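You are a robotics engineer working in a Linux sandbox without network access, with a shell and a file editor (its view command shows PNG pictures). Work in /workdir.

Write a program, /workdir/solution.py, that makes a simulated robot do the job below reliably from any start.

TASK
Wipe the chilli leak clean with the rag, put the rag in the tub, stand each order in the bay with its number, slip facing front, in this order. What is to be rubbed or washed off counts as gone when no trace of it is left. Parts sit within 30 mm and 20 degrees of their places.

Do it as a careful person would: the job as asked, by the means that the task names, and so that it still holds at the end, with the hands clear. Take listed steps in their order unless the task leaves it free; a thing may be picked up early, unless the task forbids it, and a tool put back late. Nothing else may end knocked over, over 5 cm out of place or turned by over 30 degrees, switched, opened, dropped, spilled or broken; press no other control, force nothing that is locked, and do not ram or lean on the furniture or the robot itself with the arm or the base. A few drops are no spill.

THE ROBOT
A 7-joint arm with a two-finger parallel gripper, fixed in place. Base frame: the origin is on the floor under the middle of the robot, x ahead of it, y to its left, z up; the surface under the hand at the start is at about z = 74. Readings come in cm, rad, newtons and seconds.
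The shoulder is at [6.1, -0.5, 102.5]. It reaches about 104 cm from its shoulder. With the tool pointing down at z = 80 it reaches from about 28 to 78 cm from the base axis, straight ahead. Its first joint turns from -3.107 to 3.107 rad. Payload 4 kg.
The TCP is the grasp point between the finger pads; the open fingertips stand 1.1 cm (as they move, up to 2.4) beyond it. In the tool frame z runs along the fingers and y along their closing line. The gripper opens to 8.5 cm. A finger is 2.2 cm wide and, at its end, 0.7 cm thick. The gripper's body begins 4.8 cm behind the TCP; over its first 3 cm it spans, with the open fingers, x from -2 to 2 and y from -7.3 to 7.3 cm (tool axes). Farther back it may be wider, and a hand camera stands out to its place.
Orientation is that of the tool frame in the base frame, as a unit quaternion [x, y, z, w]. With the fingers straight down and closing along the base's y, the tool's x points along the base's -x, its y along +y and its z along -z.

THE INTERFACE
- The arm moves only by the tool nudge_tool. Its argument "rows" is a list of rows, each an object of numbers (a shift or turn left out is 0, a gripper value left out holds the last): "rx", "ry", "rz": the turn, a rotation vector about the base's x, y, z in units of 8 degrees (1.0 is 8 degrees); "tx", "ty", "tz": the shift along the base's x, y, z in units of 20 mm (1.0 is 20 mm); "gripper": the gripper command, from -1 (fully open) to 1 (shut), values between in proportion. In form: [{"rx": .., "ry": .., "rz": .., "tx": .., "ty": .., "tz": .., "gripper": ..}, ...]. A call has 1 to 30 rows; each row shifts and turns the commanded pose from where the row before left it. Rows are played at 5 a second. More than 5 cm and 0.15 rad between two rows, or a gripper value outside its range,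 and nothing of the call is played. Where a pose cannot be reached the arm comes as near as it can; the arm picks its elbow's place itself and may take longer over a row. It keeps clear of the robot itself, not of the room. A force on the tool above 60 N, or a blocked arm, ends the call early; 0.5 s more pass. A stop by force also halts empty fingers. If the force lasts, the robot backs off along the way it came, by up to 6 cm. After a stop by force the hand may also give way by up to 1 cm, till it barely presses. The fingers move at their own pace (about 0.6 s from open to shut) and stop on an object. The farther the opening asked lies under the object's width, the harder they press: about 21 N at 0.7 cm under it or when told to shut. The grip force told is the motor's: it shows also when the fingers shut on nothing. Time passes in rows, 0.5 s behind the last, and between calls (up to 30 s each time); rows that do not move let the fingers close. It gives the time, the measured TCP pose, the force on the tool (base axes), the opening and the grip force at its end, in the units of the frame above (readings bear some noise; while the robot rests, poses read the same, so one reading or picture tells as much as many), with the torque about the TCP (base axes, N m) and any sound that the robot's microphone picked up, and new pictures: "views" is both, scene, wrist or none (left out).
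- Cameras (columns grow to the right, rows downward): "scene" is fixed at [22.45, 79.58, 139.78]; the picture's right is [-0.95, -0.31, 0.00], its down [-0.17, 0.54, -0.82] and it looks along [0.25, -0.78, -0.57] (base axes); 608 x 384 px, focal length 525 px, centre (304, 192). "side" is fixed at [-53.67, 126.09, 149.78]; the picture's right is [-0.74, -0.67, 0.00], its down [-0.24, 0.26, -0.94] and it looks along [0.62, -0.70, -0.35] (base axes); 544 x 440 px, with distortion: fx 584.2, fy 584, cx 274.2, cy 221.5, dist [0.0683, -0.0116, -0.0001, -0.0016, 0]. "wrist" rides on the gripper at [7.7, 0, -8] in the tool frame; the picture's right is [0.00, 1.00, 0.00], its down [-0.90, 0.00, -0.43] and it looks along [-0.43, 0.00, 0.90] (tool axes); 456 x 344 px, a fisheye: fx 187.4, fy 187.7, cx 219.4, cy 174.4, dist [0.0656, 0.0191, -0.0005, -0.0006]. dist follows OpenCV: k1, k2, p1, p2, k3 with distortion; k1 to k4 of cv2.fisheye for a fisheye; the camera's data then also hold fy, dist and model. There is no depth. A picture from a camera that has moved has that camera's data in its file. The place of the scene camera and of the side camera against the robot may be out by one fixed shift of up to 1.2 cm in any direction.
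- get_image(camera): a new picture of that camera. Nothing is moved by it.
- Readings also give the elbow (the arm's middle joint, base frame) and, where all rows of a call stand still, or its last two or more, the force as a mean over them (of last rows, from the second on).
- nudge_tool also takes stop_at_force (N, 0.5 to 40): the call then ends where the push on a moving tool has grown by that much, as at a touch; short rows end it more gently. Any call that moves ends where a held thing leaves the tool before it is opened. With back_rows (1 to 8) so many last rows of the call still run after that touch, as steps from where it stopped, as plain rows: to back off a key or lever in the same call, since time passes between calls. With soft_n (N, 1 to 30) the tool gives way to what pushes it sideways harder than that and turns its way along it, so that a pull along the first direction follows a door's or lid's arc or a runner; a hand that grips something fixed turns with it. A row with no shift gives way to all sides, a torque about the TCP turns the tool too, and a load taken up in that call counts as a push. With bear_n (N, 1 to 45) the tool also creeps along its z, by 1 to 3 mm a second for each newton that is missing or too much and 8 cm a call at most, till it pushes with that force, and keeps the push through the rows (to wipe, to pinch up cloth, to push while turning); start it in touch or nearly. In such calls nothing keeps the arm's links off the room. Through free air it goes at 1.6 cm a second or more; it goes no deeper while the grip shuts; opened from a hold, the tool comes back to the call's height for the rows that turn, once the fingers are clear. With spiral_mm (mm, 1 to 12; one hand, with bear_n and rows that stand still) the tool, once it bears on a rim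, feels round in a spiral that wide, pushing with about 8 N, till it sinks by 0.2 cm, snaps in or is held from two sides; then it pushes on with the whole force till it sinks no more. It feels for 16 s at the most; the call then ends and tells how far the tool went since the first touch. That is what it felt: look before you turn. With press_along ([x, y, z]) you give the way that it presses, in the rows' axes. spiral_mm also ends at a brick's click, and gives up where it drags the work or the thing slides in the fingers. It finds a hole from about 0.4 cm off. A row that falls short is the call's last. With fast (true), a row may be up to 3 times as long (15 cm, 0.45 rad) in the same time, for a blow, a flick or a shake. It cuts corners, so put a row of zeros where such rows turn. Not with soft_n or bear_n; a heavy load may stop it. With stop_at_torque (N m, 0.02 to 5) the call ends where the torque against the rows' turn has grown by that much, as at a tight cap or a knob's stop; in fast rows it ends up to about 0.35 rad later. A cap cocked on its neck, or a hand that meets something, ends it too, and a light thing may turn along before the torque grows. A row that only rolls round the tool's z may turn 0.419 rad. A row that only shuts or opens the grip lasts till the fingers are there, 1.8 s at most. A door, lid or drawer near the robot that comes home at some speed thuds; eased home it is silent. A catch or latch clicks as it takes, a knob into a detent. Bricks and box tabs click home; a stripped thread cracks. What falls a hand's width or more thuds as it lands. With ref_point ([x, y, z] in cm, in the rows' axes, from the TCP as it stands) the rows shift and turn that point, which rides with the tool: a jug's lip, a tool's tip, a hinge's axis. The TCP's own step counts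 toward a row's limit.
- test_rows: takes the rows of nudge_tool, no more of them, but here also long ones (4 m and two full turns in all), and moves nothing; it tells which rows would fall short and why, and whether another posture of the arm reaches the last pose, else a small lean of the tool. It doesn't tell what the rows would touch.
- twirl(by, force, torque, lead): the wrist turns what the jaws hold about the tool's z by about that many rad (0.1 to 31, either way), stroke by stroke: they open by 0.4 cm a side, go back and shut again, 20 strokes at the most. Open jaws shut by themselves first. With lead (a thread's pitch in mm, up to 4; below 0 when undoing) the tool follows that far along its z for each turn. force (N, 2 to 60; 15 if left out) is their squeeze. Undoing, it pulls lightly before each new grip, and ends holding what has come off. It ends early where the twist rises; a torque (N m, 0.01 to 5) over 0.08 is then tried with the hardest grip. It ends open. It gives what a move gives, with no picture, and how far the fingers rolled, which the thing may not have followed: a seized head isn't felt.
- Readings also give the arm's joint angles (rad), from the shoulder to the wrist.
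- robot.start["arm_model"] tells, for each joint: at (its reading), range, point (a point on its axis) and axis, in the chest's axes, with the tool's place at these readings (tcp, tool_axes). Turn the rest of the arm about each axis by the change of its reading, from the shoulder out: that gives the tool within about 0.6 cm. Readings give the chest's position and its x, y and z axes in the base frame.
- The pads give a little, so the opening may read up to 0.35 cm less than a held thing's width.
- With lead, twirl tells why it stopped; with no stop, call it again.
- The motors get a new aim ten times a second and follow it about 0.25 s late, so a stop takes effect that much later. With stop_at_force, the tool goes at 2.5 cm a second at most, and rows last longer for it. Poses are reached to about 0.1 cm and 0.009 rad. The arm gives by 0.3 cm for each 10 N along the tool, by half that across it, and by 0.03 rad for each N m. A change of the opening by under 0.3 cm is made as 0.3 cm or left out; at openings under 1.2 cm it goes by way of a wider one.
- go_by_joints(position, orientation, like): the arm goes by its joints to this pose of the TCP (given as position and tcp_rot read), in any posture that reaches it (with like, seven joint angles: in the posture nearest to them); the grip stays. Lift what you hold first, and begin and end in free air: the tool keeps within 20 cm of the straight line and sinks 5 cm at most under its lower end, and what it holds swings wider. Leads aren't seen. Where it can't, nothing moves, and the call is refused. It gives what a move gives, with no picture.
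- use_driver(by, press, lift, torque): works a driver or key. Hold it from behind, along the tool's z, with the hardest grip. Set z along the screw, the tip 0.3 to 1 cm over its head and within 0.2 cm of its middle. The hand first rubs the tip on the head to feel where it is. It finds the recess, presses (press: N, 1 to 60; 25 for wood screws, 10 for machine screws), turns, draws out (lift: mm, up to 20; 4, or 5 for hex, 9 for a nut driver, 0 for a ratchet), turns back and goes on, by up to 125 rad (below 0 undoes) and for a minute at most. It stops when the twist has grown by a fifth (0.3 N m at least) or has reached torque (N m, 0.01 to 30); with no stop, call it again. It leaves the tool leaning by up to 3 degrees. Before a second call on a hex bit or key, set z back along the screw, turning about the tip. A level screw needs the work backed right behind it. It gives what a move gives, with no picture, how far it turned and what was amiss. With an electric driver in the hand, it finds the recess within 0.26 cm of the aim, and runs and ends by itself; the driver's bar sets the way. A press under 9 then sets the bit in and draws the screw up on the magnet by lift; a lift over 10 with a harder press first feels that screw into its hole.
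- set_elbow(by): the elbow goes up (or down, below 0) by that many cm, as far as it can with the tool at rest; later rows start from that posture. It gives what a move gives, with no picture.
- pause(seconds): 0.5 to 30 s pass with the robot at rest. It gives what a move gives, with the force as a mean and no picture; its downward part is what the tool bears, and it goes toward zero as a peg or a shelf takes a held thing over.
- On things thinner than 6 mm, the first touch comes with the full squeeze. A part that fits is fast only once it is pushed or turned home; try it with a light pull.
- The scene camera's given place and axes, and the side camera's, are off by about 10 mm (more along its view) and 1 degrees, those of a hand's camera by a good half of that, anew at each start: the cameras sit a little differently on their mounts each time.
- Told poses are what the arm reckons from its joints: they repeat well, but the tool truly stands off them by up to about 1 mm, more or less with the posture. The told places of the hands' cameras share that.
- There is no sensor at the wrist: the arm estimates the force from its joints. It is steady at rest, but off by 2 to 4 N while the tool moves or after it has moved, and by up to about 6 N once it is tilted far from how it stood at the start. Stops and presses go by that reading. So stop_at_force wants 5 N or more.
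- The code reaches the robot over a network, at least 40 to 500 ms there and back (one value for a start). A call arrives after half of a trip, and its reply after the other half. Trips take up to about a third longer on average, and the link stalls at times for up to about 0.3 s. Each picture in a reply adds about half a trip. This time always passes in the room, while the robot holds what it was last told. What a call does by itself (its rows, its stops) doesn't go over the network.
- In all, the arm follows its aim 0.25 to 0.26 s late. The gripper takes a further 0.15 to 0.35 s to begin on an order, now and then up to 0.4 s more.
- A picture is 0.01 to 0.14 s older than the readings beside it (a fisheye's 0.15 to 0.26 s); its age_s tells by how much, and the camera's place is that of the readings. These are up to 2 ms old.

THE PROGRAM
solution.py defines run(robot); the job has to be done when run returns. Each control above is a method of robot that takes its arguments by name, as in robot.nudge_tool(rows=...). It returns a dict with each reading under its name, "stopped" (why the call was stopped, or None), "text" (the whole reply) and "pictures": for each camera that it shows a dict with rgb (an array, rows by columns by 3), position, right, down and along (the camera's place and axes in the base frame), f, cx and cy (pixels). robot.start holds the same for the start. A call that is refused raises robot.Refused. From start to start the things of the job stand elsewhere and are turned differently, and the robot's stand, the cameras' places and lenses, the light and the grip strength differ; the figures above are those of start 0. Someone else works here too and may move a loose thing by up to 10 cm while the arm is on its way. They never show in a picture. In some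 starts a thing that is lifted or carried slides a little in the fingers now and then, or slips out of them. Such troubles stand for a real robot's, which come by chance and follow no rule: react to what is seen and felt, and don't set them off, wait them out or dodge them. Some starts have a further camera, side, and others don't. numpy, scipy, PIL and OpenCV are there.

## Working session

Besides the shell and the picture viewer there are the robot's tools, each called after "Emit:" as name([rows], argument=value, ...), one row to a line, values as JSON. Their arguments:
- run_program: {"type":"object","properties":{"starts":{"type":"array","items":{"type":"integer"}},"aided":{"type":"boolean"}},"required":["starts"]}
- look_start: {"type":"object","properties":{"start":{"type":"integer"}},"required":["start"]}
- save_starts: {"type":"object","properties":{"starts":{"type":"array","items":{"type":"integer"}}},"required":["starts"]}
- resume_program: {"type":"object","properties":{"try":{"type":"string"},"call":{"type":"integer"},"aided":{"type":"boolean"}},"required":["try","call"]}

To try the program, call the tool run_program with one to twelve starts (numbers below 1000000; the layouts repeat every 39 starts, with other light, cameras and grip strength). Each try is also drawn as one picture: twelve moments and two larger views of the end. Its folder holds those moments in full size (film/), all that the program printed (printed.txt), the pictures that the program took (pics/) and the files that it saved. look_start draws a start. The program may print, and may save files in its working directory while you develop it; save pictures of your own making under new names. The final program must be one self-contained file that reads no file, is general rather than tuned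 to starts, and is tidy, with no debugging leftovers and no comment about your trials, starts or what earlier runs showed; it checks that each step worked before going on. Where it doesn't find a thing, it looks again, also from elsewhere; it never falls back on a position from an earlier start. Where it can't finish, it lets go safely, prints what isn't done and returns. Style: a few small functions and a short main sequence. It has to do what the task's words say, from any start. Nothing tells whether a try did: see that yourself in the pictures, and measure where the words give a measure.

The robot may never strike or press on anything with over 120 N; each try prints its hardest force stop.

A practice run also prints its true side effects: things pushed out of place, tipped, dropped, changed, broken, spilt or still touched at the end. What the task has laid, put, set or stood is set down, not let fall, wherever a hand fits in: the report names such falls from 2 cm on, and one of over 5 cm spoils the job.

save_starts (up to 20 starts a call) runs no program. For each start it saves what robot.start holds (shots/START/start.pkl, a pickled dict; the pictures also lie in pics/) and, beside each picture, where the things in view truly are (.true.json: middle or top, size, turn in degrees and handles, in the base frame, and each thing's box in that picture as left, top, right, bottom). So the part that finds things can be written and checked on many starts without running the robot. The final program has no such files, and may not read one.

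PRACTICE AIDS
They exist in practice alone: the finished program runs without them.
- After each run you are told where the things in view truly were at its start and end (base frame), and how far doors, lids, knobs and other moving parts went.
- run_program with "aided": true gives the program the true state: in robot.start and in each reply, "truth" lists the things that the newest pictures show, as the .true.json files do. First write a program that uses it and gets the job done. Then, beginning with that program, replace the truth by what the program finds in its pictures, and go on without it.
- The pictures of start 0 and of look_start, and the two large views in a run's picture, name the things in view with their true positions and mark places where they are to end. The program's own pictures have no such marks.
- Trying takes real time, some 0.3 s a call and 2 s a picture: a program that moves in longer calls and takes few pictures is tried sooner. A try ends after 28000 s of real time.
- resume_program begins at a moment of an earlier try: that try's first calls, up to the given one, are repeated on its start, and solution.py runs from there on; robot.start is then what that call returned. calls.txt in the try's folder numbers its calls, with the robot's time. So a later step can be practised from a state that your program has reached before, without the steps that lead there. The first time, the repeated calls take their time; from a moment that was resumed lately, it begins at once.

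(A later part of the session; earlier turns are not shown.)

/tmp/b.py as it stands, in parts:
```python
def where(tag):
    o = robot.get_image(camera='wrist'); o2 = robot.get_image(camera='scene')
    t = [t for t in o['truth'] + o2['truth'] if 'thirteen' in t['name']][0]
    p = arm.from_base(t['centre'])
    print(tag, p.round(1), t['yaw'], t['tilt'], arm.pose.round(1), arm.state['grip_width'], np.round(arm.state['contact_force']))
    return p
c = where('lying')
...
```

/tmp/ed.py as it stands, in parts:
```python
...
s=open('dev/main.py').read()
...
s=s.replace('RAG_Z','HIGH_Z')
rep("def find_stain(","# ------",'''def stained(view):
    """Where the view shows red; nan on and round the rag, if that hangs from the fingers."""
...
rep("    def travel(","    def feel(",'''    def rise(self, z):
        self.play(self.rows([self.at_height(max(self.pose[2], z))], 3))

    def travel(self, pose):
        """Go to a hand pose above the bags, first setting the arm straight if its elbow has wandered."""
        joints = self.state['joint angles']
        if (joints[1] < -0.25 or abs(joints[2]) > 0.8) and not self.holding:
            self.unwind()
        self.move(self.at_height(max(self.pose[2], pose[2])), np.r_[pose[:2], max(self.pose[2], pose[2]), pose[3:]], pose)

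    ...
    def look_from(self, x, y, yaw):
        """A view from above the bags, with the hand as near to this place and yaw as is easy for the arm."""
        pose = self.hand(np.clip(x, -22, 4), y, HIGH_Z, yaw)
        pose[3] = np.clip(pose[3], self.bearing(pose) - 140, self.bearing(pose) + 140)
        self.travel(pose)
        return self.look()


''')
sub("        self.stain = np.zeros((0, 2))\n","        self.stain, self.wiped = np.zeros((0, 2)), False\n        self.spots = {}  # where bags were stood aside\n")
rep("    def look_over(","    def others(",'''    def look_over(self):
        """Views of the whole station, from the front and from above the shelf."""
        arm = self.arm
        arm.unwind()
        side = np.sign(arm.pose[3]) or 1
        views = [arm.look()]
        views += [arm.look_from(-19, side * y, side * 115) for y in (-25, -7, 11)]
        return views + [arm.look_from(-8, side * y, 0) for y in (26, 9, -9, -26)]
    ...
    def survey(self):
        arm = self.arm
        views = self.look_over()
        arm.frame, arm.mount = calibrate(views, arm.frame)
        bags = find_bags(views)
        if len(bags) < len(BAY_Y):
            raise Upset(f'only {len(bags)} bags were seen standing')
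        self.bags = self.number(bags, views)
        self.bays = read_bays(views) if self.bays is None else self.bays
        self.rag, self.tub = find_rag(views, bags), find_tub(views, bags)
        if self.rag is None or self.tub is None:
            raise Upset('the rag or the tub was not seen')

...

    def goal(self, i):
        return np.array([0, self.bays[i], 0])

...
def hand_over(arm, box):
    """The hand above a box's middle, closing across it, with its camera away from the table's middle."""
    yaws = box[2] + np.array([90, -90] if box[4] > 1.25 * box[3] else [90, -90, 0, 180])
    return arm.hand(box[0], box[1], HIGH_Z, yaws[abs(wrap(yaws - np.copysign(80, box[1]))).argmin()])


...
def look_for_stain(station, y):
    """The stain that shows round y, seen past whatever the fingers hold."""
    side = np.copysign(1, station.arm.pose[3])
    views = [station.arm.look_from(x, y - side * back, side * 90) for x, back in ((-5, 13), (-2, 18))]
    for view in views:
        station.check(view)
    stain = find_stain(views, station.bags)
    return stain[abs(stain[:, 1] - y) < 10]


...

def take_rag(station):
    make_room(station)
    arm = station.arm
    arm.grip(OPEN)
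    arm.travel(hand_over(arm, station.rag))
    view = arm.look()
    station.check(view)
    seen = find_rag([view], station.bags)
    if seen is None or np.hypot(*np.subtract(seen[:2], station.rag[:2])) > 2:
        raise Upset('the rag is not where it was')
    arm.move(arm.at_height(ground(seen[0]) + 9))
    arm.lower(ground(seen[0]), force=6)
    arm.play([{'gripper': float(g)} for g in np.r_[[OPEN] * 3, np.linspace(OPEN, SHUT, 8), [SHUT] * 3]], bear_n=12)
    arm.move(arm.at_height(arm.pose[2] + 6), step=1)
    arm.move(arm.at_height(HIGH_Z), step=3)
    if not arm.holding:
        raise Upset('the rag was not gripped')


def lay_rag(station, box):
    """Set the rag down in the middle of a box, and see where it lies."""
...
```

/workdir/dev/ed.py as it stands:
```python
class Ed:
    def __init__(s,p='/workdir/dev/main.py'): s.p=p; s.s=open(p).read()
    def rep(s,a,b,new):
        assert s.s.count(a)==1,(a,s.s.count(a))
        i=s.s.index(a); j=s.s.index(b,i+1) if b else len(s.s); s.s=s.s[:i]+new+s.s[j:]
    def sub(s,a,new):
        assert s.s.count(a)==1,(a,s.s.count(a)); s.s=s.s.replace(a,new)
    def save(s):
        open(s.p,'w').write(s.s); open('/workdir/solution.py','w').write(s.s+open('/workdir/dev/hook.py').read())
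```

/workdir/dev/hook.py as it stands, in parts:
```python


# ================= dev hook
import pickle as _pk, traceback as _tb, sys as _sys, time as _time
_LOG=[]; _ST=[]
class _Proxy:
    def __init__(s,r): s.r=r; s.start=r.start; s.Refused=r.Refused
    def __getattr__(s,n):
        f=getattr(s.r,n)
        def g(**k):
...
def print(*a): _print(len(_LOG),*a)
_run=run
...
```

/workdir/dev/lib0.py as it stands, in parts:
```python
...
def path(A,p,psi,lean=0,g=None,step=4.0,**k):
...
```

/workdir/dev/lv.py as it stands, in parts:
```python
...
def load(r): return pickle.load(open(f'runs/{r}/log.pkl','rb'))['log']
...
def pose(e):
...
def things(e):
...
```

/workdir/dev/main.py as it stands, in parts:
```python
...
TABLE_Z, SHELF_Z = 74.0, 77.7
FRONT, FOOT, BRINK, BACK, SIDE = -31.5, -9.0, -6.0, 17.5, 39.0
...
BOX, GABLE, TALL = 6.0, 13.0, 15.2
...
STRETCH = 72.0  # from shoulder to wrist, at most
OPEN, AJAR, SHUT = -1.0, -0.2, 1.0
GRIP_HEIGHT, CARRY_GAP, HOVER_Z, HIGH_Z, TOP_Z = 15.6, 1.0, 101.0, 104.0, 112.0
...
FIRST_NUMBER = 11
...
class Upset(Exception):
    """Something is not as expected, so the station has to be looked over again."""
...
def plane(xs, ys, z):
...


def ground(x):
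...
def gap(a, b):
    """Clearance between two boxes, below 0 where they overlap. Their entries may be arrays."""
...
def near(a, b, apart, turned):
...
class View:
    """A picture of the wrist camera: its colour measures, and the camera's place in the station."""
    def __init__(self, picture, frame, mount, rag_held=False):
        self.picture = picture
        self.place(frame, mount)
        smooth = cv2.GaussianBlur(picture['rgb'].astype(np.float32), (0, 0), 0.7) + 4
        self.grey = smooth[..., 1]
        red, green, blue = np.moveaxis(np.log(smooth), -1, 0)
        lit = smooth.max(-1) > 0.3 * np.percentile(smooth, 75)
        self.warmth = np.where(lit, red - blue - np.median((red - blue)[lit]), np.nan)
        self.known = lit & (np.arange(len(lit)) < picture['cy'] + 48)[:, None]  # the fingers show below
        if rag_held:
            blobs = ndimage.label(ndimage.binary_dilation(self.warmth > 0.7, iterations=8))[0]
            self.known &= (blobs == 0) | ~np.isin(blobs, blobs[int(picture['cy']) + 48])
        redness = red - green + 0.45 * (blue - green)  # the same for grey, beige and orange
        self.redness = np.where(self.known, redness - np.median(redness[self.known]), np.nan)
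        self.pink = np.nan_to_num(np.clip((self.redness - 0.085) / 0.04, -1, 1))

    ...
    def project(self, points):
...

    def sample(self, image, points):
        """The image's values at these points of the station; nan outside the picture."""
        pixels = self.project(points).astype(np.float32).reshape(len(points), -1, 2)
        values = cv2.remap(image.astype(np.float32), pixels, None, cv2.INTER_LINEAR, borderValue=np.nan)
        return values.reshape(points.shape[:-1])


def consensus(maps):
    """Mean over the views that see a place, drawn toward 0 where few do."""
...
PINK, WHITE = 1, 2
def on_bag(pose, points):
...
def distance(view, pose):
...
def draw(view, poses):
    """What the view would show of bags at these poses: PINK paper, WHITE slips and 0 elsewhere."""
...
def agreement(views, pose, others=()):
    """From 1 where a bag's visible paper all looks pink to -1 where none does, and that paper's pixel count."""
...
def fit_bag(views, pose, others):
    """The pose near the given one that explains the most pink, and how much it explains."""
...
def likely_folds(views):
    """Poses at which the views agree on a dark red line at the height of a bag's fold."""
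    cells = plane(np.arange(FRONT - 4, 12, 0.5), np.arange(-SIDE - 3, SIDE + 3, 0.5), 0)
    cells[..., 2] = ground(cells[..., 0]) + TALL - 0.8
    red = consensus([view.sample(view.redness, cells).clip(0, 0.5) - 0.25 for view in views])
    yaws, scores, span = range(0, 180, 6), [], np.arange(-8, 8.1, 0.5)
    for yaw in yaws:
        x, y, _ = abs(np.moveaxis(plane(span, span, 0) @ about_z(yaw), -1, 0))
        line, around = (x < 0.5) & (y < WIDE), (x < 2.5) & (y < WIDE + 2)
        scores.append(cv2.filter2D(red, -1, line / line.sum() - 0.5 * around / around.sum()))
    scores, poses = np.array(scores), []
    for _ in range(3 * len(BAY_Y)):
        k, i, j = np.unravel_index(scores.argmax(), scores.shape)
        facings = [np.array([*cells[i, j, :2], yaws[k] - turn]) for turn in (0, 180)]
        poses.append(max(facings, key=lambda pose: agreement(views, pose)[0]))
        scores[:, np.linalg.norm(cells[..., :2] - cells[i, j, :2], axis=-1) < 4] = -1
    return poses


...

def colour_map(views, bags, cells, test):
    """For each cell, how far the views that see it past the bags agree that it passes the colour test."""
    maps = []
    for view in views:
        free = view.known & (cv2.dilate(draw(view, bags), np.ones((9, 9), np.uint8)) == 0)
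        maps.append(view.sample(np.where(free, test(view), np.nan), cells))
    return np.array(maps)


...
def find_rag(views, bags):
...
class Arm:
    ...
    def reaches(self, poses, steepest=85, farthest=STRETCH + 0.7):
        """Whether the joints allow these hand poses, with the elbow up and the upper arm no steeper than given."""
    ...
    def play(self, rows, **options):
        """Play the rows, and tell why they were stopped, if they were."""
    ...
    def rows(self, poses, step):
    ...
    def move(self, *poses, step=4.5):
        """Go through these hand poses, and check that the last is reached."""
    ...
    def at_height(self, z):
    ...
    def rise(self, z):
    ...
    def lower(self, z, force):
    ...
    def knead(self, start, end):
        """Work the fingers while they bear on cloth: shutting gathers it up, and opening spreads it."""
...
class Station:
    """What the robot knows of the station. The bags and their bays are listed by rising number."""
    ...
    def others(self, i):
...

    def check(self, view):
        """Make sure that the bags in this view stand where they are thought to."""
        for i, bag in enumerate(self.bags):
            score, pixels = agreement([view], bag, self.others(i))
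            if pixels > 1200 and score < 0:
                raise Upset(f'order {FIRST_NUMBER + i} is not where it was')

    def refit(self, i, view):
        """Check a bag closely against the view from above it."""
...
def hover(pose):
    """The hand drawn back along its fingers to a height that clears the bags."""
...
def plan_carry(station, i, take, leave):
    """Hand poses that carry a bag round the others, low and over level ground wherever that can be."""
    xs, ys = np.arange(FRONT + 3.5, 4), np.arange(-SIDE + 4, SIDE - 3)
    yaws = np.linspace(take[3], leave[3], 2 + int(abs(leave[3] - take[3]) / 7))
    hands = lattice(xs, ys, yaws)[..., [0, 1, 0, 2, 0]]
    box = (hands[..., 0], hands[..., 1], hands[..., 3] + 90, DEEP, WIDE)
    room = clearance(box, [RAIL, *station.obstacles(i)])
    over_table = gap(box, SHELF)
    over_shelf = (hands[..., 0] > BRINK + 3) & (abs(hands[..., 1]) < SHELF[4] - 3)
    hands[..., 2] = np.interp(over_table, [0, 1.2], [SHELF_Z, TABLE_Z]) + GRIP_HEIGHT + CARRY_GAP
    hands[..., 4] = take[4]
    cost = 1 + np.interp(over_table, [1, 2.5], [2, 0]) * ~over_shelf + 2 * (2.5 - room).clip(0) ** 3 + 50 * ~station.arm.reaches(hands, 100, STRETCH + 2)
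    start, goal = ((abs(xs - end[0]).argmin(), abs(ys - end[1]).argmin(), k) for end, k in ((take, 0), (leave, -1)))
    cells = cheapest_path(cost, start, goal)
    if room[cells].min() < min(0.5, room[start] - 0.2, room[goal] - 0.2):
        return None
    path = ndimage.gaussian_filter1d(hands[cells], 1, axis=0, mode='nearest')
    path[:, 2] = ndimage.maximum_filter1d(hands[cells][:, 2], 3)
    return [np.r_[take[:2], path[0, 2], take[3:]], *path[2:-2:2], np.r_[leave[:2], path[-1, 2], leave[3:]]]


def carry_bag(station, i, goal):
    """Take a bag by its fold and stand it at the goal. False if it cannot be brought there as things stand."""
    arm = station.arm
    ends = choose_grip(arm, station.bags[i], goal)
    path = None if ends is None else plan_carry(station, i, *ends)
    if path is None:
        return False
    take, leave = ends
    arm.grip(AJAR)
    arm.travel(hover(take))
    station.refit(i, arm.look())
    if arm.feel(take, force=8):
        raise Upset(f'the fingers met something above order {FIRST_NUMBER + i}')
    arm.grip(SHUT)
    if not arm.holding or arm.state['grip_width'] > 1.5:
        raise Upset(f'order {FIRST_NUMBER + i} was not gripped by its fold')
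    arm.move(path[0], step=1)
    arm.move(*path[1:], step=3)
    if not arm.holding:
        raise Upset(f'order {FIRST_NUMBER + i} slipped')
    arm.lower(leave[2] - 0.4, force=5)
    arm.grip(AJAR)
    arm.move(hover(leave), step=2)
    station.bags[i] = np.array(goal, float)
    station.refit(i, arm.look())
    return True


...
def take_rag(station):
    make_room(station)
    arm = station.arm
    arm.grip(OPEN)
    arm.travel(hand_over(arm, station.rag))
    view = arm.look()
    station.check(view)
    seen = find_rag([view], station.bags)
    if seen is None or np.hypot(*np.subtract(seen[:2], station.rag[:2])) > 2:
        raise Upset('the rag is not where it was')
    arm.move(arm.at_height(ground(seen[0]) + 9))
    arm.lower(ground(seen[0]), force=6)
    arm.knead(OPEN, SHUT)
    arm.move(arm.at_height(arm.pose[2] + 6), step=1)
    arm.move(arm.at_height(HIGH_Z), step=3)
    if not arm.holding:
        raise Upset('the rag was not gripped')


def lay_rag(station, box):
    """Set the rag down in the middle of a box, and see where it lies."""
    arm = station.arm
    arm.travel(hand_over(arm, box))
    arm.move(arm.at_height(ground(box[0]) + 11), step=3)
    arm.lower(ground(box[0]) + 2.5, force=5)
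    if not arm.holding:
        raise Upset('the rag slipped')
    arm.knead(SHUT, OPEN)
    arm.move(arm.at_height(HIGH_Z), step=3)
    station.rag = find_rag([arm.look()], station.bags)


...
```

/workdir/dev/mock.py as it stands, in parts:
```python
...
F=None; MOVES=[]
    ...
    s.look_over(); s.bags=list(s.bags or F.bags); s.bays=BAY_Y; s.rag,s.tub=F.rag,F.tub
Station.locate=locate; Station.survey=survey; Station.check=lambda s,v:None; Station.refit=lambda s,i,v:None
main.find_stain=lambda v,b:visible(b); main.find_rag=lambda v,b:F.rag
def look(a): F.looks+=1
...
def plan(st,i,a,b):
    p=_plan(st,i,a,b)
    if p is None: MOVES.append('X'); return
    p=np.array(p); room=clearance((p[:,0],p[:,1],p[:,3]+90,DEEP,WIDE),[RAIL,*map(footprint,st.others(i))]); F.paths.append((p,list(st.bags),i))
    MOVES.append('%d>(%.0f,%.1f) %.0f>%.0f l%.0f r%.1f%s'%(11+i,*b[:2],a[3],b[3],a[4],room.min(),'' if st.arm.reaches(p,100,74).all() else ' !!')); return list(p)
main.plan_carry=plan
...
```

Emit:
resume_program(try="015_start19", call=221, aided=true)

```text
start 19: the program ran to its end; ended at 414 s after 24 calls; force stops 0; side effects: none; picture: runs/016_start19/film.png
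truly, at the start (base frame, cm): rag middle [42.0, 22.1, 75.2], its own corners [[37.5, 28.6, 74.3], [37.0, 27.5, 74.9], [34.8, 27.0, 74.3], [36.2, 28.1, 75.8]], 31% lying open; chilli leak middle [59.4, 1.2, 77.8], turned -90.0 degrees; tub top [41.8, -21.5, 74.4], turned -90.0 degrees; order eleven bag middle [61.4, -12.8, 86.8], turned -89.0 degrees; order twelve bag middle [61.7, -24.7, 86.8], turned 101.0 degrees; order thirteen bag middle [58.8, 25.4, 86.8], turned -134.0 degrees; order fourteen bag middle [61.0, -0.7, 86.8], turned -88.0 degrees; order fifteen bag middle [61.0, 12.5, 86.8], turned -85.0 degrees; tub middle [41.8, -21.5, 75.8], turned -90.0 degrees
truly, at the end (base frame, cm): rag middle [42.9, -22.2, 76.8], its own corners [[44.1, -28.2, 74.7], [45.4, -27.7, 75.3], [45.4, -27.7, 74.7], [48.3, -27.6, 76.0]], 20% lying open; tub top [41.8, -21.5, 74.4], turned -90.0 degrees; order eleven bag middle [61.2, 24.9, 86.8], turned -90.0 degrees; order twelve bag middle [63.3, 13.9, 86.8], turned -91.0 degrees; order thirteen bag middle [46.1, 4.3, 77.6], turned -86.0 degrees; order fourteen bag middle [61.3, -12.9, 86.8], turned -90.0 degrees; order fifteen bag middle [61.2, -25.3, 86.8], turned -90.0 degrees; tub middle [41.8, -21.5, 75.8], turned -90.0 degrees
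2 lying [-21.2   4.2  76.8] -88.0 90 [-8.10e+00  4.00e+00  1.04e+02  8.99e+01 -1.00e-01] 8.51 [-0. -0. -1.]
8 pinched [-21.2   4.2  76.8] -88.0 91 [-28.7   3.9  78.2   2.   -0.1] 3.18 [-1. -1. -0.]
11 30 [-21.4   4.5  80.4] -86.0 74 [-28.6   3.9  84.    1.9  -0.5] 3.18 [-1. -1. -3.]
14 55 [-18.6   4.5  85. ] -86.0 68 [-25.7   3.9  89.2   2.    0.3] 3.18 [-1. -1. -3.]
17 80 [-12.    4.5  87.5] -86.0 66 [-19.    3.9  92.    1.9   0.3] 3.18 [-2. -0. -3.]
20 99 [-7.1  4.4 86.7] -86.0 57 [-13.3   3.9  92.3   2.2   0. ] 3.15 [ 1. -2. -2.]
24 end [-15.1   4.2  77.6] -86.0 109 [-13.4   3.9 104.    1.9  -0.2] 6.81 [-0.  0. -2.]
calls 24 t None cpu 0
```

```bash
cd /workdir; cat > dev/ck.py <<'E'
import sys,glob; sys.path.insert(0,'dev')
from lv import *
cells = plane(np.arange(FRONT, BACK, 0.5), np.arange(-SIDE, SIDE, 0.5), SHELF_Z-.5)
R=[];P=[]
for d in sorted(glob.glob(f'runs/{sys.argv[1]}*')):
    L=load(d[5:])
    for i,e in enumerate(L):
        if e['call']!='get_image' or 'look_over' in e['by'] or not e['bags'] or 'lay_rag' in e['by']: continue
        held=L[i-1]['out'].get('finger_force',0)>5
        v=View(e['out']['pictures']['wrist'],e['frame'],e['mount'],held); B=e['bags']; T=things(e)
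        if any(str(11+k) in T and np.hypot(*(T[str(11+k)][:2]-b[:2]))>1.2 for k,b in enumerate(B)): continue
        for k,b in enumerate(B):
            o=B[:k]+B[k+1:]; s,n=agreement([v],b,o)
            if n>800:
                f=fit_bag([v],b,o)[0]; full=(draw(v,[b])==PINK).sum()
                px=v.project(on_bag(b,np.array([0,0,8.])))
                R.append((np.hypot(*(f-b)[:2]),abs(f-b)[2],n,n/full,s,distance(v,b),*px))
        p=[]
        for box,test in ((e['rag'],lambda view: (view.warmth > 0.9) & (view.redness < 0.3)),(e['tub'],lambda view: (view.redness < -0.09) & (view.warmth < -0.15))):
            m=consensus(colour_map([v],B,cells,test))>.5; m=ndimage.binary_opening(m,np.ones((3,3))); c=cells[m]
            p.append((gap((c[:,0],c[:,1],0,0,0),box)>2.5).sum())
        P.append(p)
        if max(p)>40: print(d,i,p,e['by'][1:3],pose(L[i-1]))
R=np.array(R); np.save('/tmp/R.npy',R); print(len(P),np.max(P,0))
E
python3 dev/ck.py 014 | tail -20; python3 - <<'E'
import numpy as np
np.set_printoptions(precision=2,suppress=True,linewidth=200)
R=np.load('/tmp/R.npy'); print(len(R))
inner=(R[:,7]>30)&(R[:,7]<200)&(np.hypot(R[:,6]-220,R[:,7]-174)<185)
for name,m in (('all',R[:,2]>0),('1200',R[:,2]>1200),('2000',R[:,2]>2000),('frac.7',R[:,3]>.7),('inner',inner),('inner+frac',inner&(R[:,3]>.7))):
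    print(name,m.sum(),np.percentile(R[m,0],[50,90,99,100]),np.percentile(R[m,1],[50,90,99,100]),R[m,4].min())
E
```

```text
316 [9 0]
1042
all 1042 [0.53 0.99 2.03 4.73] [ 1.25  4.46 16.78 57.69] -0.043781260955028045
1200 964 [0.53 0.99 2.02 3.63] [ 1.21  4.32 16.57 29.32] 0.03304085028453853
2000 797 [0.52 0.98 1.71 3.14] [ 1.15  4.03 16.7  25.97] 0.3219452194309157
frac.7 833 [0.52 0.92 1.83 2.28] [ 1.16  4.03 16.63 25.27] -0.043781260955028045
inner 667 [0.5  0.83 1.22 1.87] [ 1.05  3.38  8.48 16.69] 0.3267228644952608
inner+frac 647 [0.5  0.83 1.22 1.87] [ 1.04  3.27  8.48 16.69] 0.3267228644952608
```

```bash
cd /workdir; cat > /tmp/e.py <<'E'
import sys; sys.path.insert(0,'dev')
from ed import Ed
e=Ed()
e.sub("ndimage.binary_dilation(self.warmth > 0.7, iterations=8)","cv2.dilate(np.uint8(self.warmth > 0.6), np.ones((29, 29)))")
e.sub("    def sample(self, image, points):",'''    def shows(self, point):
        """Whether a point lies well within the part of the picture above the fingers."""
        return np.linalg.norm((self.project(point) - [self.picture['cx'], self.picture['cy'] - 55]) / [180, 95]) < 1

    def sample(self, image, points):''')
e.rep("def colour_map(","# ------",'''def orange(view):
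    return (view.warmth > 0.9) & (view.redness < 0.3)


def teal(view):
    return (view.warmth < -0.15) & (view.redness < -0.09)


def red(view):
    return (view.warmth > -0.1) & (view.redness > 0.1)


def colour_map(views, bags, cells, colour):
    """For each cell, how far the views that see it past the bags agree that it has the colour."""
    maps = []
    for view in views:
        free = view.known & (cv2.dilate(draw(view, bags), np.ones((9, 9))) == 0)
        maps.append(view.sample(np.where(free, colour(view), np.nan), cells))
    return consensus(maps)


def find_patch(views, bags, colour):
    """The places of the largest patch of a colour, at about the height of the rag's top and the tub's rim."""
    cells = plane(np.arange(FRONT - 4, BACK, 0.5), np.arange(-SIDE - 4, SIDE + 4, 0.5), SHELF_Z - 0.5)
    patches = ndimage.label(colour_map(views, bags, cells, colour) > 0.5)[0]
    return cells[patches == np.bincount(patches.ravel(), minlength=2)[1:].argmax() + 1][:, :2]


def find_box(views, bags, colour):
    """The box round the thing of that colour, with its yaw across its long side."""
    patch = find_patch(views, bags, colour)
    if len(patch) < 100:
        raise Upset(f'the {THINGS[colour]} was not seen')
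    (x, y), (a, b), yaw = cv2.minAreaRect(np.float32(patch))
    return x, y, yaw + 90 * (a > b), min(a, b) / 2, max(a, b) / 2


def find_stain(views, bags):
    """The places on the shelf that look red."""
    cells = plane(np.arange(BRINK, 5, 0.2), np.arange(-31, 31, 0.2), SHELF_Z)
    return cells[ndimage.binary_opening(colour_map(views, bags, cells, red) > 0.4, np.ones((2, 2)))][:, :2]


THINGS = {orange: 'rag', teal: 'tub'}


''')
e.sub("    red = consensus([view.sample(view.redness, cells).clip(0, 0.5) - 0.25 for view in views])","    redness = consensus([view.sample(view.redness, cells).clip(0, 0.5) - 0.25 for view in views])")
e.sub("cv2.filter2D(red, -1,","cv2.filter2D(redness, -1,")
e.sub("        red, green, blue = np.moveaxis(np.log(smooth), -1, 0)","        r, g, b = np.moveaxis(np.log(smooth), -1, 0)")
e.sub("red - blue - np.median((red - blue)[lit])","r - b - np.median((r - b)[lit])")
e.sub("redness = red - green + 0.45 * (blue - green)","redness = r - g + 0.45 * (b - g)")
e.rep("        self.rag, self.tub = find_rag(","    def others(","""        self.rag, self.tub = find_box(views, bags, orange), find_box(views, bags, teal)

""")
e.rep("    def check(self, view):","    def goal(",'''    def check(self, view, closely=None):
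        """Make sure that the things in this view are where they are thought to be, one bag more closely."""
        for i, bag in enumerate(self.bags):
            score, pixels = agreement([view], bag, self.others(i))
            if i == closely or pixels > 800 and view.shows(on_bag(bag, np.array([0, 0, TALL / 2]))):
                seen = fit_bag([view], bag, self.others(i))[0]
                if score < 0 or not near(seen, bag, *((1.2, 10) if i == closely else (2.2, 25))):
                    raise Upset(f'order {FIRST_NUMBER + i} is not where it should be')
        for colour, box in ((orange, self.rag), (teal, self.tub)):
            if (gap((*find_patch([view], self.bags, colour).T, 0, 0, 0), box) > 2.5).sum() > 40:
                raise Upset(f'the {THINGS[colour]} is not where it was')

''')
e.sub("""    arm.travel(hover(take))
    station.refit(i, arm.look())
""","""    station.check(arm.look_from(*leave[[0, 1, 3]]))
    arm.travel(hover(take))
    station.check(arm.look(), closely=i)
""")
e.sub("""    station.refit(i, arm.look())
    return True""","""    station.check(arm.look(), closely=i)
    return True""")
e.rep("    arm.travel(hand_over(arm, station.rag))\n","    arm.knead(OPEN, SHUT)",'''    arm.travel(hand_over(arm, station.rag))
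    view = arm.look()
    station.check(view)
    station.rag = find_box([view], station.bags, orange)
    arm.travel(np.r_[station.rag[:2], arm.pose[2:]])
    arm.move(arm.at_height(ground(station.rag[0]) + 9))
    arm.lower(ground(station.rag[0]), force=6)
''')
e.sub("""    arm.knead(SHUT, OPEN)
    arm.move(arm.at_height(HIGH_Z), step=3)
    station.rag = find_rag([arm.look()], station.bags)
""","""    arm.knead(SHUT, OPEN)
    arm.rise(HIGH_Z)
    station.rag = find_box([arm.look()], station.bags, orange)
""")
e.sub("""        self.play(self.rows([self.at_height(max(self.pose[2], z))], 3))
""","""        \"\"\"Go straight up to at least this height, also past a stop that a thing just let go may cause.\"\"\"
        for _ in range(2):
            if self.pose[2] < z - 0.5:
                self.play(self.rows([self.at_height(z)], 3) + [{}])
""")
e.sub("((-5, 13), (-2, 18))","((-5, 14), (-2, 20))")
e.sub("""        take_rag(station)
    lay_rag(station, station.tub)
""","""        take_rag(station)
    x, y, _, yaw, _ = hand_over(station.arm, station.tub)
    station.check(station.arm.look_from(x, y - np.copysign(17, yaw), yaw))
    lay_rag(station, station.tub)
""")
e.sub("""    cost = 1 + np.interp(over_table, [1, 2.5], [2, 0]) * ~over_shelf + 2 * (2.5 - room).clip(0) ** 3 + 50 * ~station.arm.reaches(hands, 100, STRETCH + 2)
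""","""    over_slope = (hands[..., 0] >= FOOT) & (hands[..., 0] < BRINK + 2)
    cost = 1 + np.interp(over_table, [1, 2.5], [1.5, 0]) * ~over_shelf + 5 * over_slope + 2 * (2.5 - room).clip(0) ** 3
    cost += 50 * ~station.arm.reaches(hands, 100, STRETCH + 2)
""")
e.sub("""        side = np.sign(arm.pose[3]) or 1
        views = [arm.look()]
""","""        side = self.side = -self.side
        views = [arm.look()]
""")
e.sub("        self.spots = {}  # where bags were stood aside\n","        self.spots = {}  # where bags were stood aside\n        self.side = -1  # which way the camera pointed at the last look over\n")
e.sub('''"""Views of the whole station, from the front and from above the shelf."""''','''"""Views of the whole station from the front and from above the shelf, from other places than last time."""''')
e.save()
m=Ed('/workdir/dev/mock.py')
m.s=m.s.replace("Station.check=lambda s,v:None; Station.refit=lambda s,i,v:None","Station.check=lambda s,v,closely=None:None").replace("main.find_rag=lambda v,b:F.rag","main.find_box=lambda v,b,c:F.rag")
m.s=m.s.replace("""MOVES.append('%d>(%.0f,%.1f) %.0f>%.0f l%.0f r%.1f%s'%(11+i,*b[:2],a[3],b[3],a[4],room.min(),""","""MOVES.append('%d>(%.0f,%.1f) %.0f>%.0f l%.0f s%d r%.1f%s'%(11+i,*b[:2],a[3],b[3],a[4],((p[:,0]>-8.7)&(p[:,0]<-5.5)).sum(),room.min(),""")
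open(m.p,'w').write(m.s)
E
python3 /tmp/e.py; python3 dev/mock.py 0 3 5 11 | cut -c1-420; python3 dev/mock.py | awk '{print $2,$4}' | sort | uniq -c | tr '\n' ';'
```

```text
0 8 t327 14>(-25,-3.5) 11>90 l0 s2 r2.2|15>(-25,8.0) 93>90 l0 s1 r1.9|11>(-17,-4.0) 94>90 l0 s2 r2.4|13>(0,0.0) 91>90 l0 s0 r2.3|12>(0,12.5) -27>-90 l0 s6 r1.6|11>(0,25.0) 90>90 l0 s1 r2.4|15>(0,-25.0) 90>90 l0 s4 r1.3|14>(0,-12.5) 90>90 l0 s4 r1.3 51 1
3 8 t341 14>(-25,-3.5) 58>-90 l0 s1 r1.9|11>(-25,8.0) -26>90 l0 s2 r1.9|15>(-17,-4.0) 95>90 l0 s1 r2.4|12>(0,12.5) -95>-90 l10 s0 r2.8|13>(0,0.0) 101>-90 l10 s4 r1.9|11>(0,25.0) 90>90 l10 s1 r1.9|15>(0,-25.0) -90>-90 l10 s4 r1.3|14>(0,-12.5) -90>-90 l0 s4 r1.3 51 1
5 8 t334 14>(-25,-3.5) 97>90 l0 s1 r2.4|15>(-25,8.0) 99>90 l0 s1 r1.9|11>(-17,-4.0) -89>-90 l0 s2 r2.2|12>(0,12.5) 38>-90 l0 s0 r1.2|13>(0,0.0) 102>90 l0 s3 r1.2|11>(0,25.0) 90>90 l0 s1 r2.4|15>(0,-25.0) 90>90 l0 s4 r1.3|14>(0,-12.5) -90>-90 l0 s4 r1.3 51 1
11 8 t328 14>(-25,-3.5) 86>90 l0 s1 r1.6|11>(-25,8.0) 89>90 l0 s2 r1.8|15>(-17,-4.0) 100>90 l0 s2 r2.0|12>(0,12.5) 83>90 l0 s0 r2.3|13>(0,0.0) 11>-90 l0 s4 r1.9|11>(0,25.0) 90>90 l0 s1 r1.9|15>(0,-25.0) -90>-90 l0 s4 r1.3|14>(0,-12.5) -90>-90 l0 s4 r1.3 51 1
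      2 8 0.5;      3 8 0.6;      2 8 0.7;      3 8 0.8;      5 8 0.9;      4 8 1.0;      1 8 1.1;      2 8 1.2;     17 8 1.3;
```

```bash
cd /workdir; ls; ls runs | tail -5; wc -l dev/main.py solution.py; sed -n 1,330p dev/main.py
```

```text
dev
pics
runs
shots
solution.py
start0
014_start20
014_start21
014_start22
015_start19
016_start19
  894 dev/main.py
  922 solution.py
 1816 total
"""Wipe the chilli leak, put the rag in the tub, and stand each order bag in its bay.

Lengths are in cm and angles in degrees. Places are in the station's frame: its origin lies under
the middle bay, x runs to the wall and y to the left.
A bag's pose is (x, y, yaw), with yaw 0 when its slip faces front.
A box is (x, y, yaw, half depth, half width), seen from above.
A hand pose is (x, y, z, yaw, lean): yaw is where the camera side points, and lean lifts that side.
"""
import contextlib
import itertools

import cv2
import numpy as np
from scipy import ndimage, optimize, sparse
from scipy.spatial.transform import Rotation

# The station.
TABLE_Z, SHELF_Z = 74.0, 77.7
FRONT, FOOT, BRINK, BACK, SIDE = -31.5, -9.0, -6.0, 17.5, 39.0
BAY_Y = 25 - 12.5 * np.arange(5)
SHELF, RAIL = (-1.5, 0, 0, 7.5, 32), (9, 0, 0, 3, 34)

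# A bag: half its base and fold, and the heights of its box, gable and fold.
DEEP, WIDE, FOLD = 2.8, 4.8, 0.4
BOX, GABLE, TALL = 6.0, 13.0, 15.2

# The arm, and the heights at which it works.
SHOULDER, UPPER_ARM, FOREARM, WRIST = np.array([6.0, 0.0, 102.5]), 42.1, 31.4, 31.0
STRETCH = 72.0  # from shoulder to wrist, at most
OPEN, AJAR, SHUT = -1.0, -0.2, 1.0
GRIP_HEIGHT, CARRY_GAP, HOVER_Z, HIGH_Z, TOP_Z = 15.6, 1.0, 101.0, 104.0, 112.0

ROUNDS = 14  # how often the job is taken up again after an upset
FIRST_NUMBER = 11
PRINT = """
....++++..++++.. ...+++...+++++.. ...+++..++++++.. ..++#+...++##++. ...+#+.++#####+.
..++###+++###+.. .++##+..+#####+. .++##+.+######+. .+###+...+####+. .+###+.+######+.
..+####++####+.. ++###+.+##+++##+ +####+++##++###+ ++###+...+####+. .+###+.+##++++..
..++###++++##+.. .++##+++##+.+##+ .++##++++++.+##+ ..+##+..+##+##+. .++##+.+##+++...
....+##+..+##+.. ..+##++++++.+##+ ..+##+.....+###+ ..+##+..+#++##+. ..+##+.+######+.
....+##+..+##+.. ..+##+.....++##+ ..+##+....+###+. ..+##+..+#++##+. ..+##+.+###+###+
....+##+..+##+.. ..+##+.....+##+. ..+##+....+###+. ..+##+.+#+++##+. ..+##+..+++.+##+
....+##+..+##+.. ..+##+....+##+.. ..+##+.....+###+ ..+##+++#+.+##+. ..+##+......+##+
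....+##+..+##+.. ..+##+...+##+... ..+##+++++..+##+ ..+##+++#+++##++ ..+##+++++..+##+
....+##+..+##+.. ..+##+..+##+.... ..+##+++##+.+##+ ..+##++########+ ..+##+++##+.+##+
....+##+..+##+.. ..+##+.+###++++. ..+##+++##++###+ ..+##++++++####+ ..+##+++##++###+
....+##+..+##+.. ..+##+++######++ ..+##+.+######+. ..+##+.....+##+. ..+##+++######+.
....++++..++++.. ..++++.+++++++++ ..++++..++##++.. ...+++.....++++. ...+++..++++++..
"""
GLYPHS = np.float32([['#+.'.index(c) for c in word] for word in PRINT.split()]).reshape(13, 5, 16).swapaxes(0, 1)


class Upset(Exception):
    """Something is not as expected, so the station has to be looked over again."""


# ---------------------------------------------------------------- geometry

def wrap(angle):
    return (angle + 180) % 360 - 180


def about_z(angle):
    c, s = np.cos(np.radians(angle)), np.sin(np.radians(angle))
    return np.array([[c, -s, 0], [s, c, 0], [0, 0, 1]])


def lattice(*ranges):
    """All points of a grid, with their coordinates along the last axis."""
    return np.stack(np.broadcast_arrays(*np.meshgrid(*ranges, indexing='ij')), -1).astype(float)


def plane(xs, ys, z):
    return lattice(xs, ys, [z])[:, :, 0]


def ground(x):
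    return np.where(np.asarray(x) > (FOOT + BRINK) / 2, SHELF_Z, TABLE_Z)


def gap(a, b):
    """Clearance between two boxes, below 0 where they overlap. Their entries may be arrays."""
    widest = -np.inf
    for p, q in ((a, b), (b, a)):
        for turn, half in ((0, p[3]), (90, p[4])):
            axis, skew = np.radians(p[2] + turn), np.radians(p[2] + turn - q[2])
            apart = abs((q[0] - p[0]) * np.cos(axis) + (q[1] - p[1]) * np.sin(axis))
            widest = np.maximum(widest, apart - half - q[3] * abs(np.cos(skew)) - q[4] * abs(np.sin(skew)))
    return widest


def clearance(box, boxes):
    return np.min([gap(box, other) for other in boxes], axis=0)


def footprint(pose):
    return (*np.moveaxis(np.asarray(pose, float), -1, 0), DEEP, WIDE)


def near(a, b, apart, turned):
    return np.hypot(*(a - b)[:2]) < apart and abs(wrap(a[2] - b[2])) < turned


def tool_axes(yaw, lean):
    a, b = np.broadcast_arrays(np.radians(yaw), np.radians(lean))
    x = np.stack([np.cos(a) * np.cos(b), np.sin(a) * np.cos(b), np.sin(b)], -1)
    z = np.stack([np.cos(a) * np.sin(b), np.sin(a) * np.sin(b), -np.cos(b)], -1)
    return np.stack([x, np.cross(z, x), z], -1)


# ---------------------------------------------------------------- pictures

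class View:
    """A picture of the wrist camera: its colour measures, and the camera's place in the station."""

    def __init__(self, picture, frame, mount, rag_held=False):
        self.picture = picture
        self.place(frame, mount)
        smooth = cv2.GaussianBlur(picture['rgb'].astype(np.float32), (0, 0), 0.7) + 4
        self.grey = smooth[..., 1]
        r, g, b = np.moveaxis(np.log(smooth), -1, 0)
        lit = smooth.max(-1) > 0.3 * np.percentile(smooth, 75)
        self.warmth = np.where(lit, r - b - np.median((r - b)[lit]), np.nan)
        self.known = lit & (np.arange(len(lit)) < picture['cy'] + 48)[:, None]  # the fingers show below
        if rag_held:
            blobs = ndimage.label(cv2.dilate(np.uint8(self.warmth > 0.6), np.ones((29, 29))))[0]
            self.known &= (blobs == 0) | ~np.isin(blobs, blobs[int(picture['cy']) + 48])
        redness = r - g + 0.45 * (b - g)  # the same for grey, beige and orange
        self.redness = np.where(self.known, redness - np.median(redness[self.known]), np.nan)
        self.pink = np.nan_to_num(np.clip((self.redness - 0.085) / 0.04, -1, 1))

    def place(self, frame, mount):
        """frame: the station's x, y and heading. mount: the camera's shift and turn off its told place."""
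        axes = np.array([self.picture[name] for name in ('right', 'down', 'along')])
        self.eye = (self.picture['position'] + mount[:3] @ axes - [*frame[:2], 0]) @ about_z(frame[2])
        self.axes = Rotation.from_rotvec(mount[3:], degrees=True).as_matrix() @ axes @ about_z(frame[2])

    def project(self, points):
        lens, ray = self.picture, (points - self.eye) @ self.axes.T
        off_axis = np.hypot(ray[..., :1], ray[..., 1:2]) + 1e-9
        angle = np.minimum(np.arctan2(off_axis, ray[..., 2:]), 1.6)
        radius = angle * np.polyval([*lens['dist'][::-1], 1], angle ** 2)
        return ray[..., :2] / off_axis * radius * [lens['f'], lens['fy']] + [lens['cx'], lens['cy']]

    def shows(self, point):
        """Whether a point lies well within the part of the picture above the fingers."""
        return np.linalg.norm((self.project(point) - [self.picture['cx'], self.picture['cy'] - 55]) / [180, 95]) < 1

    def sample(self, image, points):
        """The image's values at these points of the station; nan outside the picture."""
        pixels = self.project(points).astype(np.float32).reshape(len(points), -1, 2)
        values = cv2.remap(image.astype(np.float32), pixels, None, cv2.INTER_LINEAR, borderValue=np.nan)
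        return values.reshape(points.shape[:-1])


def consensus(maps):
    """Mean over the views that see a place, drawn toward 0 where few do."""
    return np.nansum(maps, axis=0) / (np.isfinite(maps).sum(0) + 0.5)


# ---------------------------------------------------------------- the station

def rough_frame(views):
    """How well a beige table round a bluish shelf matches at best, and the frame at which it does."""
    cells = plane(np.arange(-30, 150), np.arange(-130, 130), TABLE_Z)
    beige = consensus([np.clip(view.sample(view.warmth, cells) / 0.1 - 1, -1, 1) for view in views])
    matches = []
    for heading in range(-90, 91, 3):
        x, y, _ = np.moveaxis(plane(np.arange(-60, 61), np.arange(-60, 61), 0) @ about_z(heading), -1, 0)
        outside = np.max([FRONT - x, x - BACK, abs(y) - SIDE], axis=0)
        shelf = (x > FOOT) & (abs(y) < SHELF[4])
        pattern = np.select([shelf & (x < -4), shelf & (x < 12), outside < 0, outside < 7], [-1.0, 0, 1, -1])
        score = cv2.filter2D(beige, -1, pattern / abs(pattern).sum(), borderType=cv2.BORDER_CONSTANT)
        matches.append((score.max(), (*cells.reshape(-1, 3)[score.argmax(), :2], heading)))
    return max(matches)


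def sight_edges(view, reach):
    """Rays to the table's edges and the bay lines, with the points and normals that they belong to."""
    edges = [((x, y, TABLE_Z), (n, 0, 0), False) for x, n in ((FRONT, 1), (FOOT, -1), (BACK, -1)) for y in range(-30, 31, 3)]
    edges += [((x, n * SIDE, TABLE_Z), (0, -n, 0), False) for n in (1, -1) for x in range(-28, 15, 3)]
    edges += [((x, y, SHELF_Z), (0, 1, 0), True) for y in (BAY_Y[1:] + BAY_Y[:-1]) / 2 for x in (-4.5, -1.5, 1.5, 4.5)]
    points, normals, is_line = map(np.array, zip(*edges))
    shifts = np.arange(-reach - 1, reach + 1.05, 0.1)
    strips = lattice(shifts, np.linspace(-1.2, 1.2, 7)) @ np.stack([normals, np.cross(normals, [0, 0, 1])], 1)[:, None]
    profiles = view.sample(view.warmth.clip(-0.45, 0.45), points[:, None, None] + strips).mean(-1)
    windows, t = np.lib.stride_tricks.sliding_window_view(profiles, 21, axis=1), np.linspace(-1, 1, 21)
    step, line = t * np.exp(-2 * t * t), np.exp(-8 * t * t).mean() - np.exp(-8 * t * t)
    response = np.where(is_line[:, None], windows @ line / line.clip(0).sum(), windows @ step / step.clip(0).sum())
    rays = (points + shifts[10 + response.argmax(1), None] * normals - view.eye) @ view.axes.T
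    seen = np.nan_to_num(response.max(1)) > 0.07
    return rays[seen], points[seen], normals[seen]


def calibrate(views, frame):
    """The station's frame and the camera's mount that lay the edges where the views show them."""
    def misses(guess, sightings):
        result = [guess[3:] / 2]
        for view, (rays, points, normals) in zip(views, sightings):
            view.place(guess[:3], guess[3:])
            rays, spans = rays @ view.axes, points - view.eye
            off = ((rays * spans[:, 2:] / rays[:, 2:] - spans) * normals).sum(1)
            result.append(off * 40 / np.linalg.norm(spans, axis=1))
        return np.concatenate(result)

    guess = np.r_[frame, np.zeros(6)]
    for reach in (5, 3, 1.5, 1):
        for view in views:
            view.place(guess[:3], guess[3:])
        sightings = [sight_edges(view, reach) for view in views]
        guess = optimize.least_squares(misses, guess, args=(sightings,), loss='cauchy', f_scale=reach / 5).x
    if (abs(misses(guess, sightings)) < 0.3).sum() < 25 * len(views):
        raise Upset('the edges of the station were not found')
    return guess[:3], guess[3:]


# ---------------------------------------------------------------- the bags

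def outline(corners):
    return np.linspace(corners, np.roll(corners, -1, axis=0), 4, endpoint=False).reshape(-1, 3)


def ring(depth, z):
    return outline([(depth, WIDE, z), (depth, -WIDE, z), (-depth, -WIDE, z), (-depth, WIDE, z)])


def on_slant(*places):
    """Points at (y, z) on the slanting face that bears the slip."""
    return np.array([(-np.interp(z, [BOX, GABLE], [DEEP, FOLD]), y, z) for y, z in places])


BODY = np.vstack([ring(DEEP, 0), ring(DEEP, BOX), ring(FOLD, GABLE)])
BAND = np.vstack([ring(FOLD, GABLE), ring(FOLD, TALL)])
SLIP = outline(on_slant((4.6, BOX), (-0.2, BOX), (-0.2, GABLE), (4.6, GABLE)))
SLIP_NORMAL = np.array([BOX - GABLE, 0, DEEP - FOLD]) / np.hypot(GABLE - BOX, DEEP - FOLD)
NUMBER = on_slant((2.2, 8.3), (0.45, 8.3), (2.2, 10.0))  # its middle, right side and top
PINK, WHITE = 1, 2


def on_bag(pose, points):
    return points @ about_z(pose[2]).T + [pose[0], pose[1], ground(pose[0])]


def facing(view, pose):
    """Cosine of the angle under which the view sees a bag's slip."""
    ray = view.eye - on_bag(pose, NUMBER[0])
    return about_z(pose[2]) @ SLIP_NORMAL @ ray / np.linalg.norm(ray)


def distance(view, pose):
    return np.linalg.norm(view.eye[:2] - pose[:2])


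def draw(view, poses):
    """What the view would show of bags at these poses: PINK paper, WHITE slips and 0 elsewhere."""
    canvas = np.zeros(view.pink.shape, np.uint8)
    for pose in sorted(poses, key=lambda pose: -distance(view, pose)):
        for part, ink in [(BODY, PINK), (BAND, PINK)] + [(SLIP, WHITE)] * int(facing(view, pose) > 0):
            cv2.fillConvexPoly(canvas, cv2.convexHull(np.int32(view.project(on_bag(pose, part)) * 16)), ink, shift=4)
    return canvas


def agreement(views, pose, others=()):
    """From 1 where a bag's visible paper all looks pink to -1 where none does, and that paper's pixel count."""
    total = count = 0
    for view in views:
        hidden = draw(view, [other for other in others if distance(view, other) < distance(view, pose)])
        paper = (draw(view, [pose]) == PINK) & (hidden == 0) & view.known
        total, count = total + view.pink[paper].sum(), count + paper.sum()
    return total / (count + 1), count


def fit_bag(views, pose, others):
    """The pose near the given one that explains the most pink, and how much it explains."""
    gains = []
    for view in views:
        before = draw(view, [other for other in others if distance(view, other) < distance(view, pose)])
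        behind = draw(view, [other for other in others if distance(view, other) >= distance(view, pose)]) == PINK
        gains.append((view.pink * (before == 0) * ~behind, -view.pink * (before == 0) * behind))

    def loss(guess):
        canvases = [draw(view, [guess]) for view in views]
        return -sum(pink[canvas == PINK].sum() + white[canvas == WHITE].sum() for canvas, (pink, white) in zip(canvases, gains))

    simplex = pose + np.array([[-0.3, -0.3, -3], [0.7, 0, 0], [0, 0.7, 0], [0, 0, 7]])
    best = optimize.minimize(loss, pose, method='Nelder-Mead', options=dict(initial_simplex=simplex, xatol=0.1, fatol=np.inf))
    return best.x, -best.fun


def likely_folds(views):
    """Poses at which the views agree on a dark red line at the height of a bag's fold."""
    cells = plane(np.arange(FRONT - 4, 12, 0.5), np.arange(-SIDE - 3, SIDE + 3, 0.5), 0)
    cells[..., 2] = ground(cells[..., 0]) + TALL - 0.8
    redness = consensus([view.sample(view.redness, cells).clip(0, 0.5) - 0.25 for view in views])
    yaws, scores, span = range(0, 180, 6), [], np.arange(-8, 8.1, 0.5)
    for yaw in yaws:
        x, y, _ = abs(np.moveaxis(plane(span, span, 0) @ about_z(yaw), -1, 0))
        line, around = (x < 0.5) & (y < WIDE), (x < 2.5) & (y < WIDE + 2)
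        scores.append(cv2.filter2D(redness, -1, line / line.sum() - 0.5 * around / around.sum()))
    scores, poses = np.array(scores), []
    for _ in range(3 * len(BAY_Y)):
        k, i, j = np.unravel_index(scores.argmax(), scores.shape)
        facings = [np.array([*cells[i, j, :2], yaws[k] - turn]) for turn in (0, 180)]
        poses.append(max(facings, key=lambda pose: agreement(views, pose)[0]))
        scores[:, np.linalg.norm(cells[..., :2] - cells[i, j, :2], axis=-1) < 4] = -1
    return poses


def find_bags(views, known):
    """The poses of the bags that stand upright. Where bags were last seen is tried along with the rest."""
    options = likely_folds(views) + known
    scores = np.array([agreement(views, pose)[0] for pose in options])
    clash = np.array([gap(footprint(pose), footprint(options)) < -1.5 for pose in options])
    sets = np.array(list(itertools.combinations(range(len(options)), len(BAY_Y))))
    bags = [options[k] for k in sets[np.argmax(scores[sets].sum(1) - clash[sets[:, None], sets[..., None]].sum((1, 2)))]]
    for turns, i in itertools.product(([0], [0, 180]), range(len(bags))):
        fits = [fit_bag(views, bags[i] + [0, 0, turn], bags[:i] + bags[i + 1:]) for turn in turns]
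        bags[i] = max(fits, key=lambda fit: fit[1])[0]
    return [bag for i, bag in enumerate(bags) if agreement(views, bag, bags[:i] + bags[i + 1:])[0] > 0.5]


def likeness(view, middle, right, top):
    """How well each number matches the print that has its middle, right side and top at these points."""
    glyphs = [cv2.GaussianBlur(cv2.resize(np.pad(g, 1, constant_values=2), None, fx=2, fy=2), (0, 0), 1.3) for g in GLYPHS]
    v, u = np.moveaxis(lattice(np.arange(-24, 25) / 13, np.arange(-26, 27) / 16), -1, 0)[..., None]
    best = np.zeros(len(glyphs))
    for stretch, slant in itertools.product((0.9, 1, 1.1), (-0.1, 0, 0.1)):
        patch = np.nan_to_num(view.sample(view.grey, middle + (u + slant * v) * (right - middle) - stretch * v * (top - middle)))
        best = np.maximum(best, [cv2.matchTemplate(patch, glyph, cv2.TM_CCOEFF_NORMED).max() for glyph in glyphs])
    return best
```

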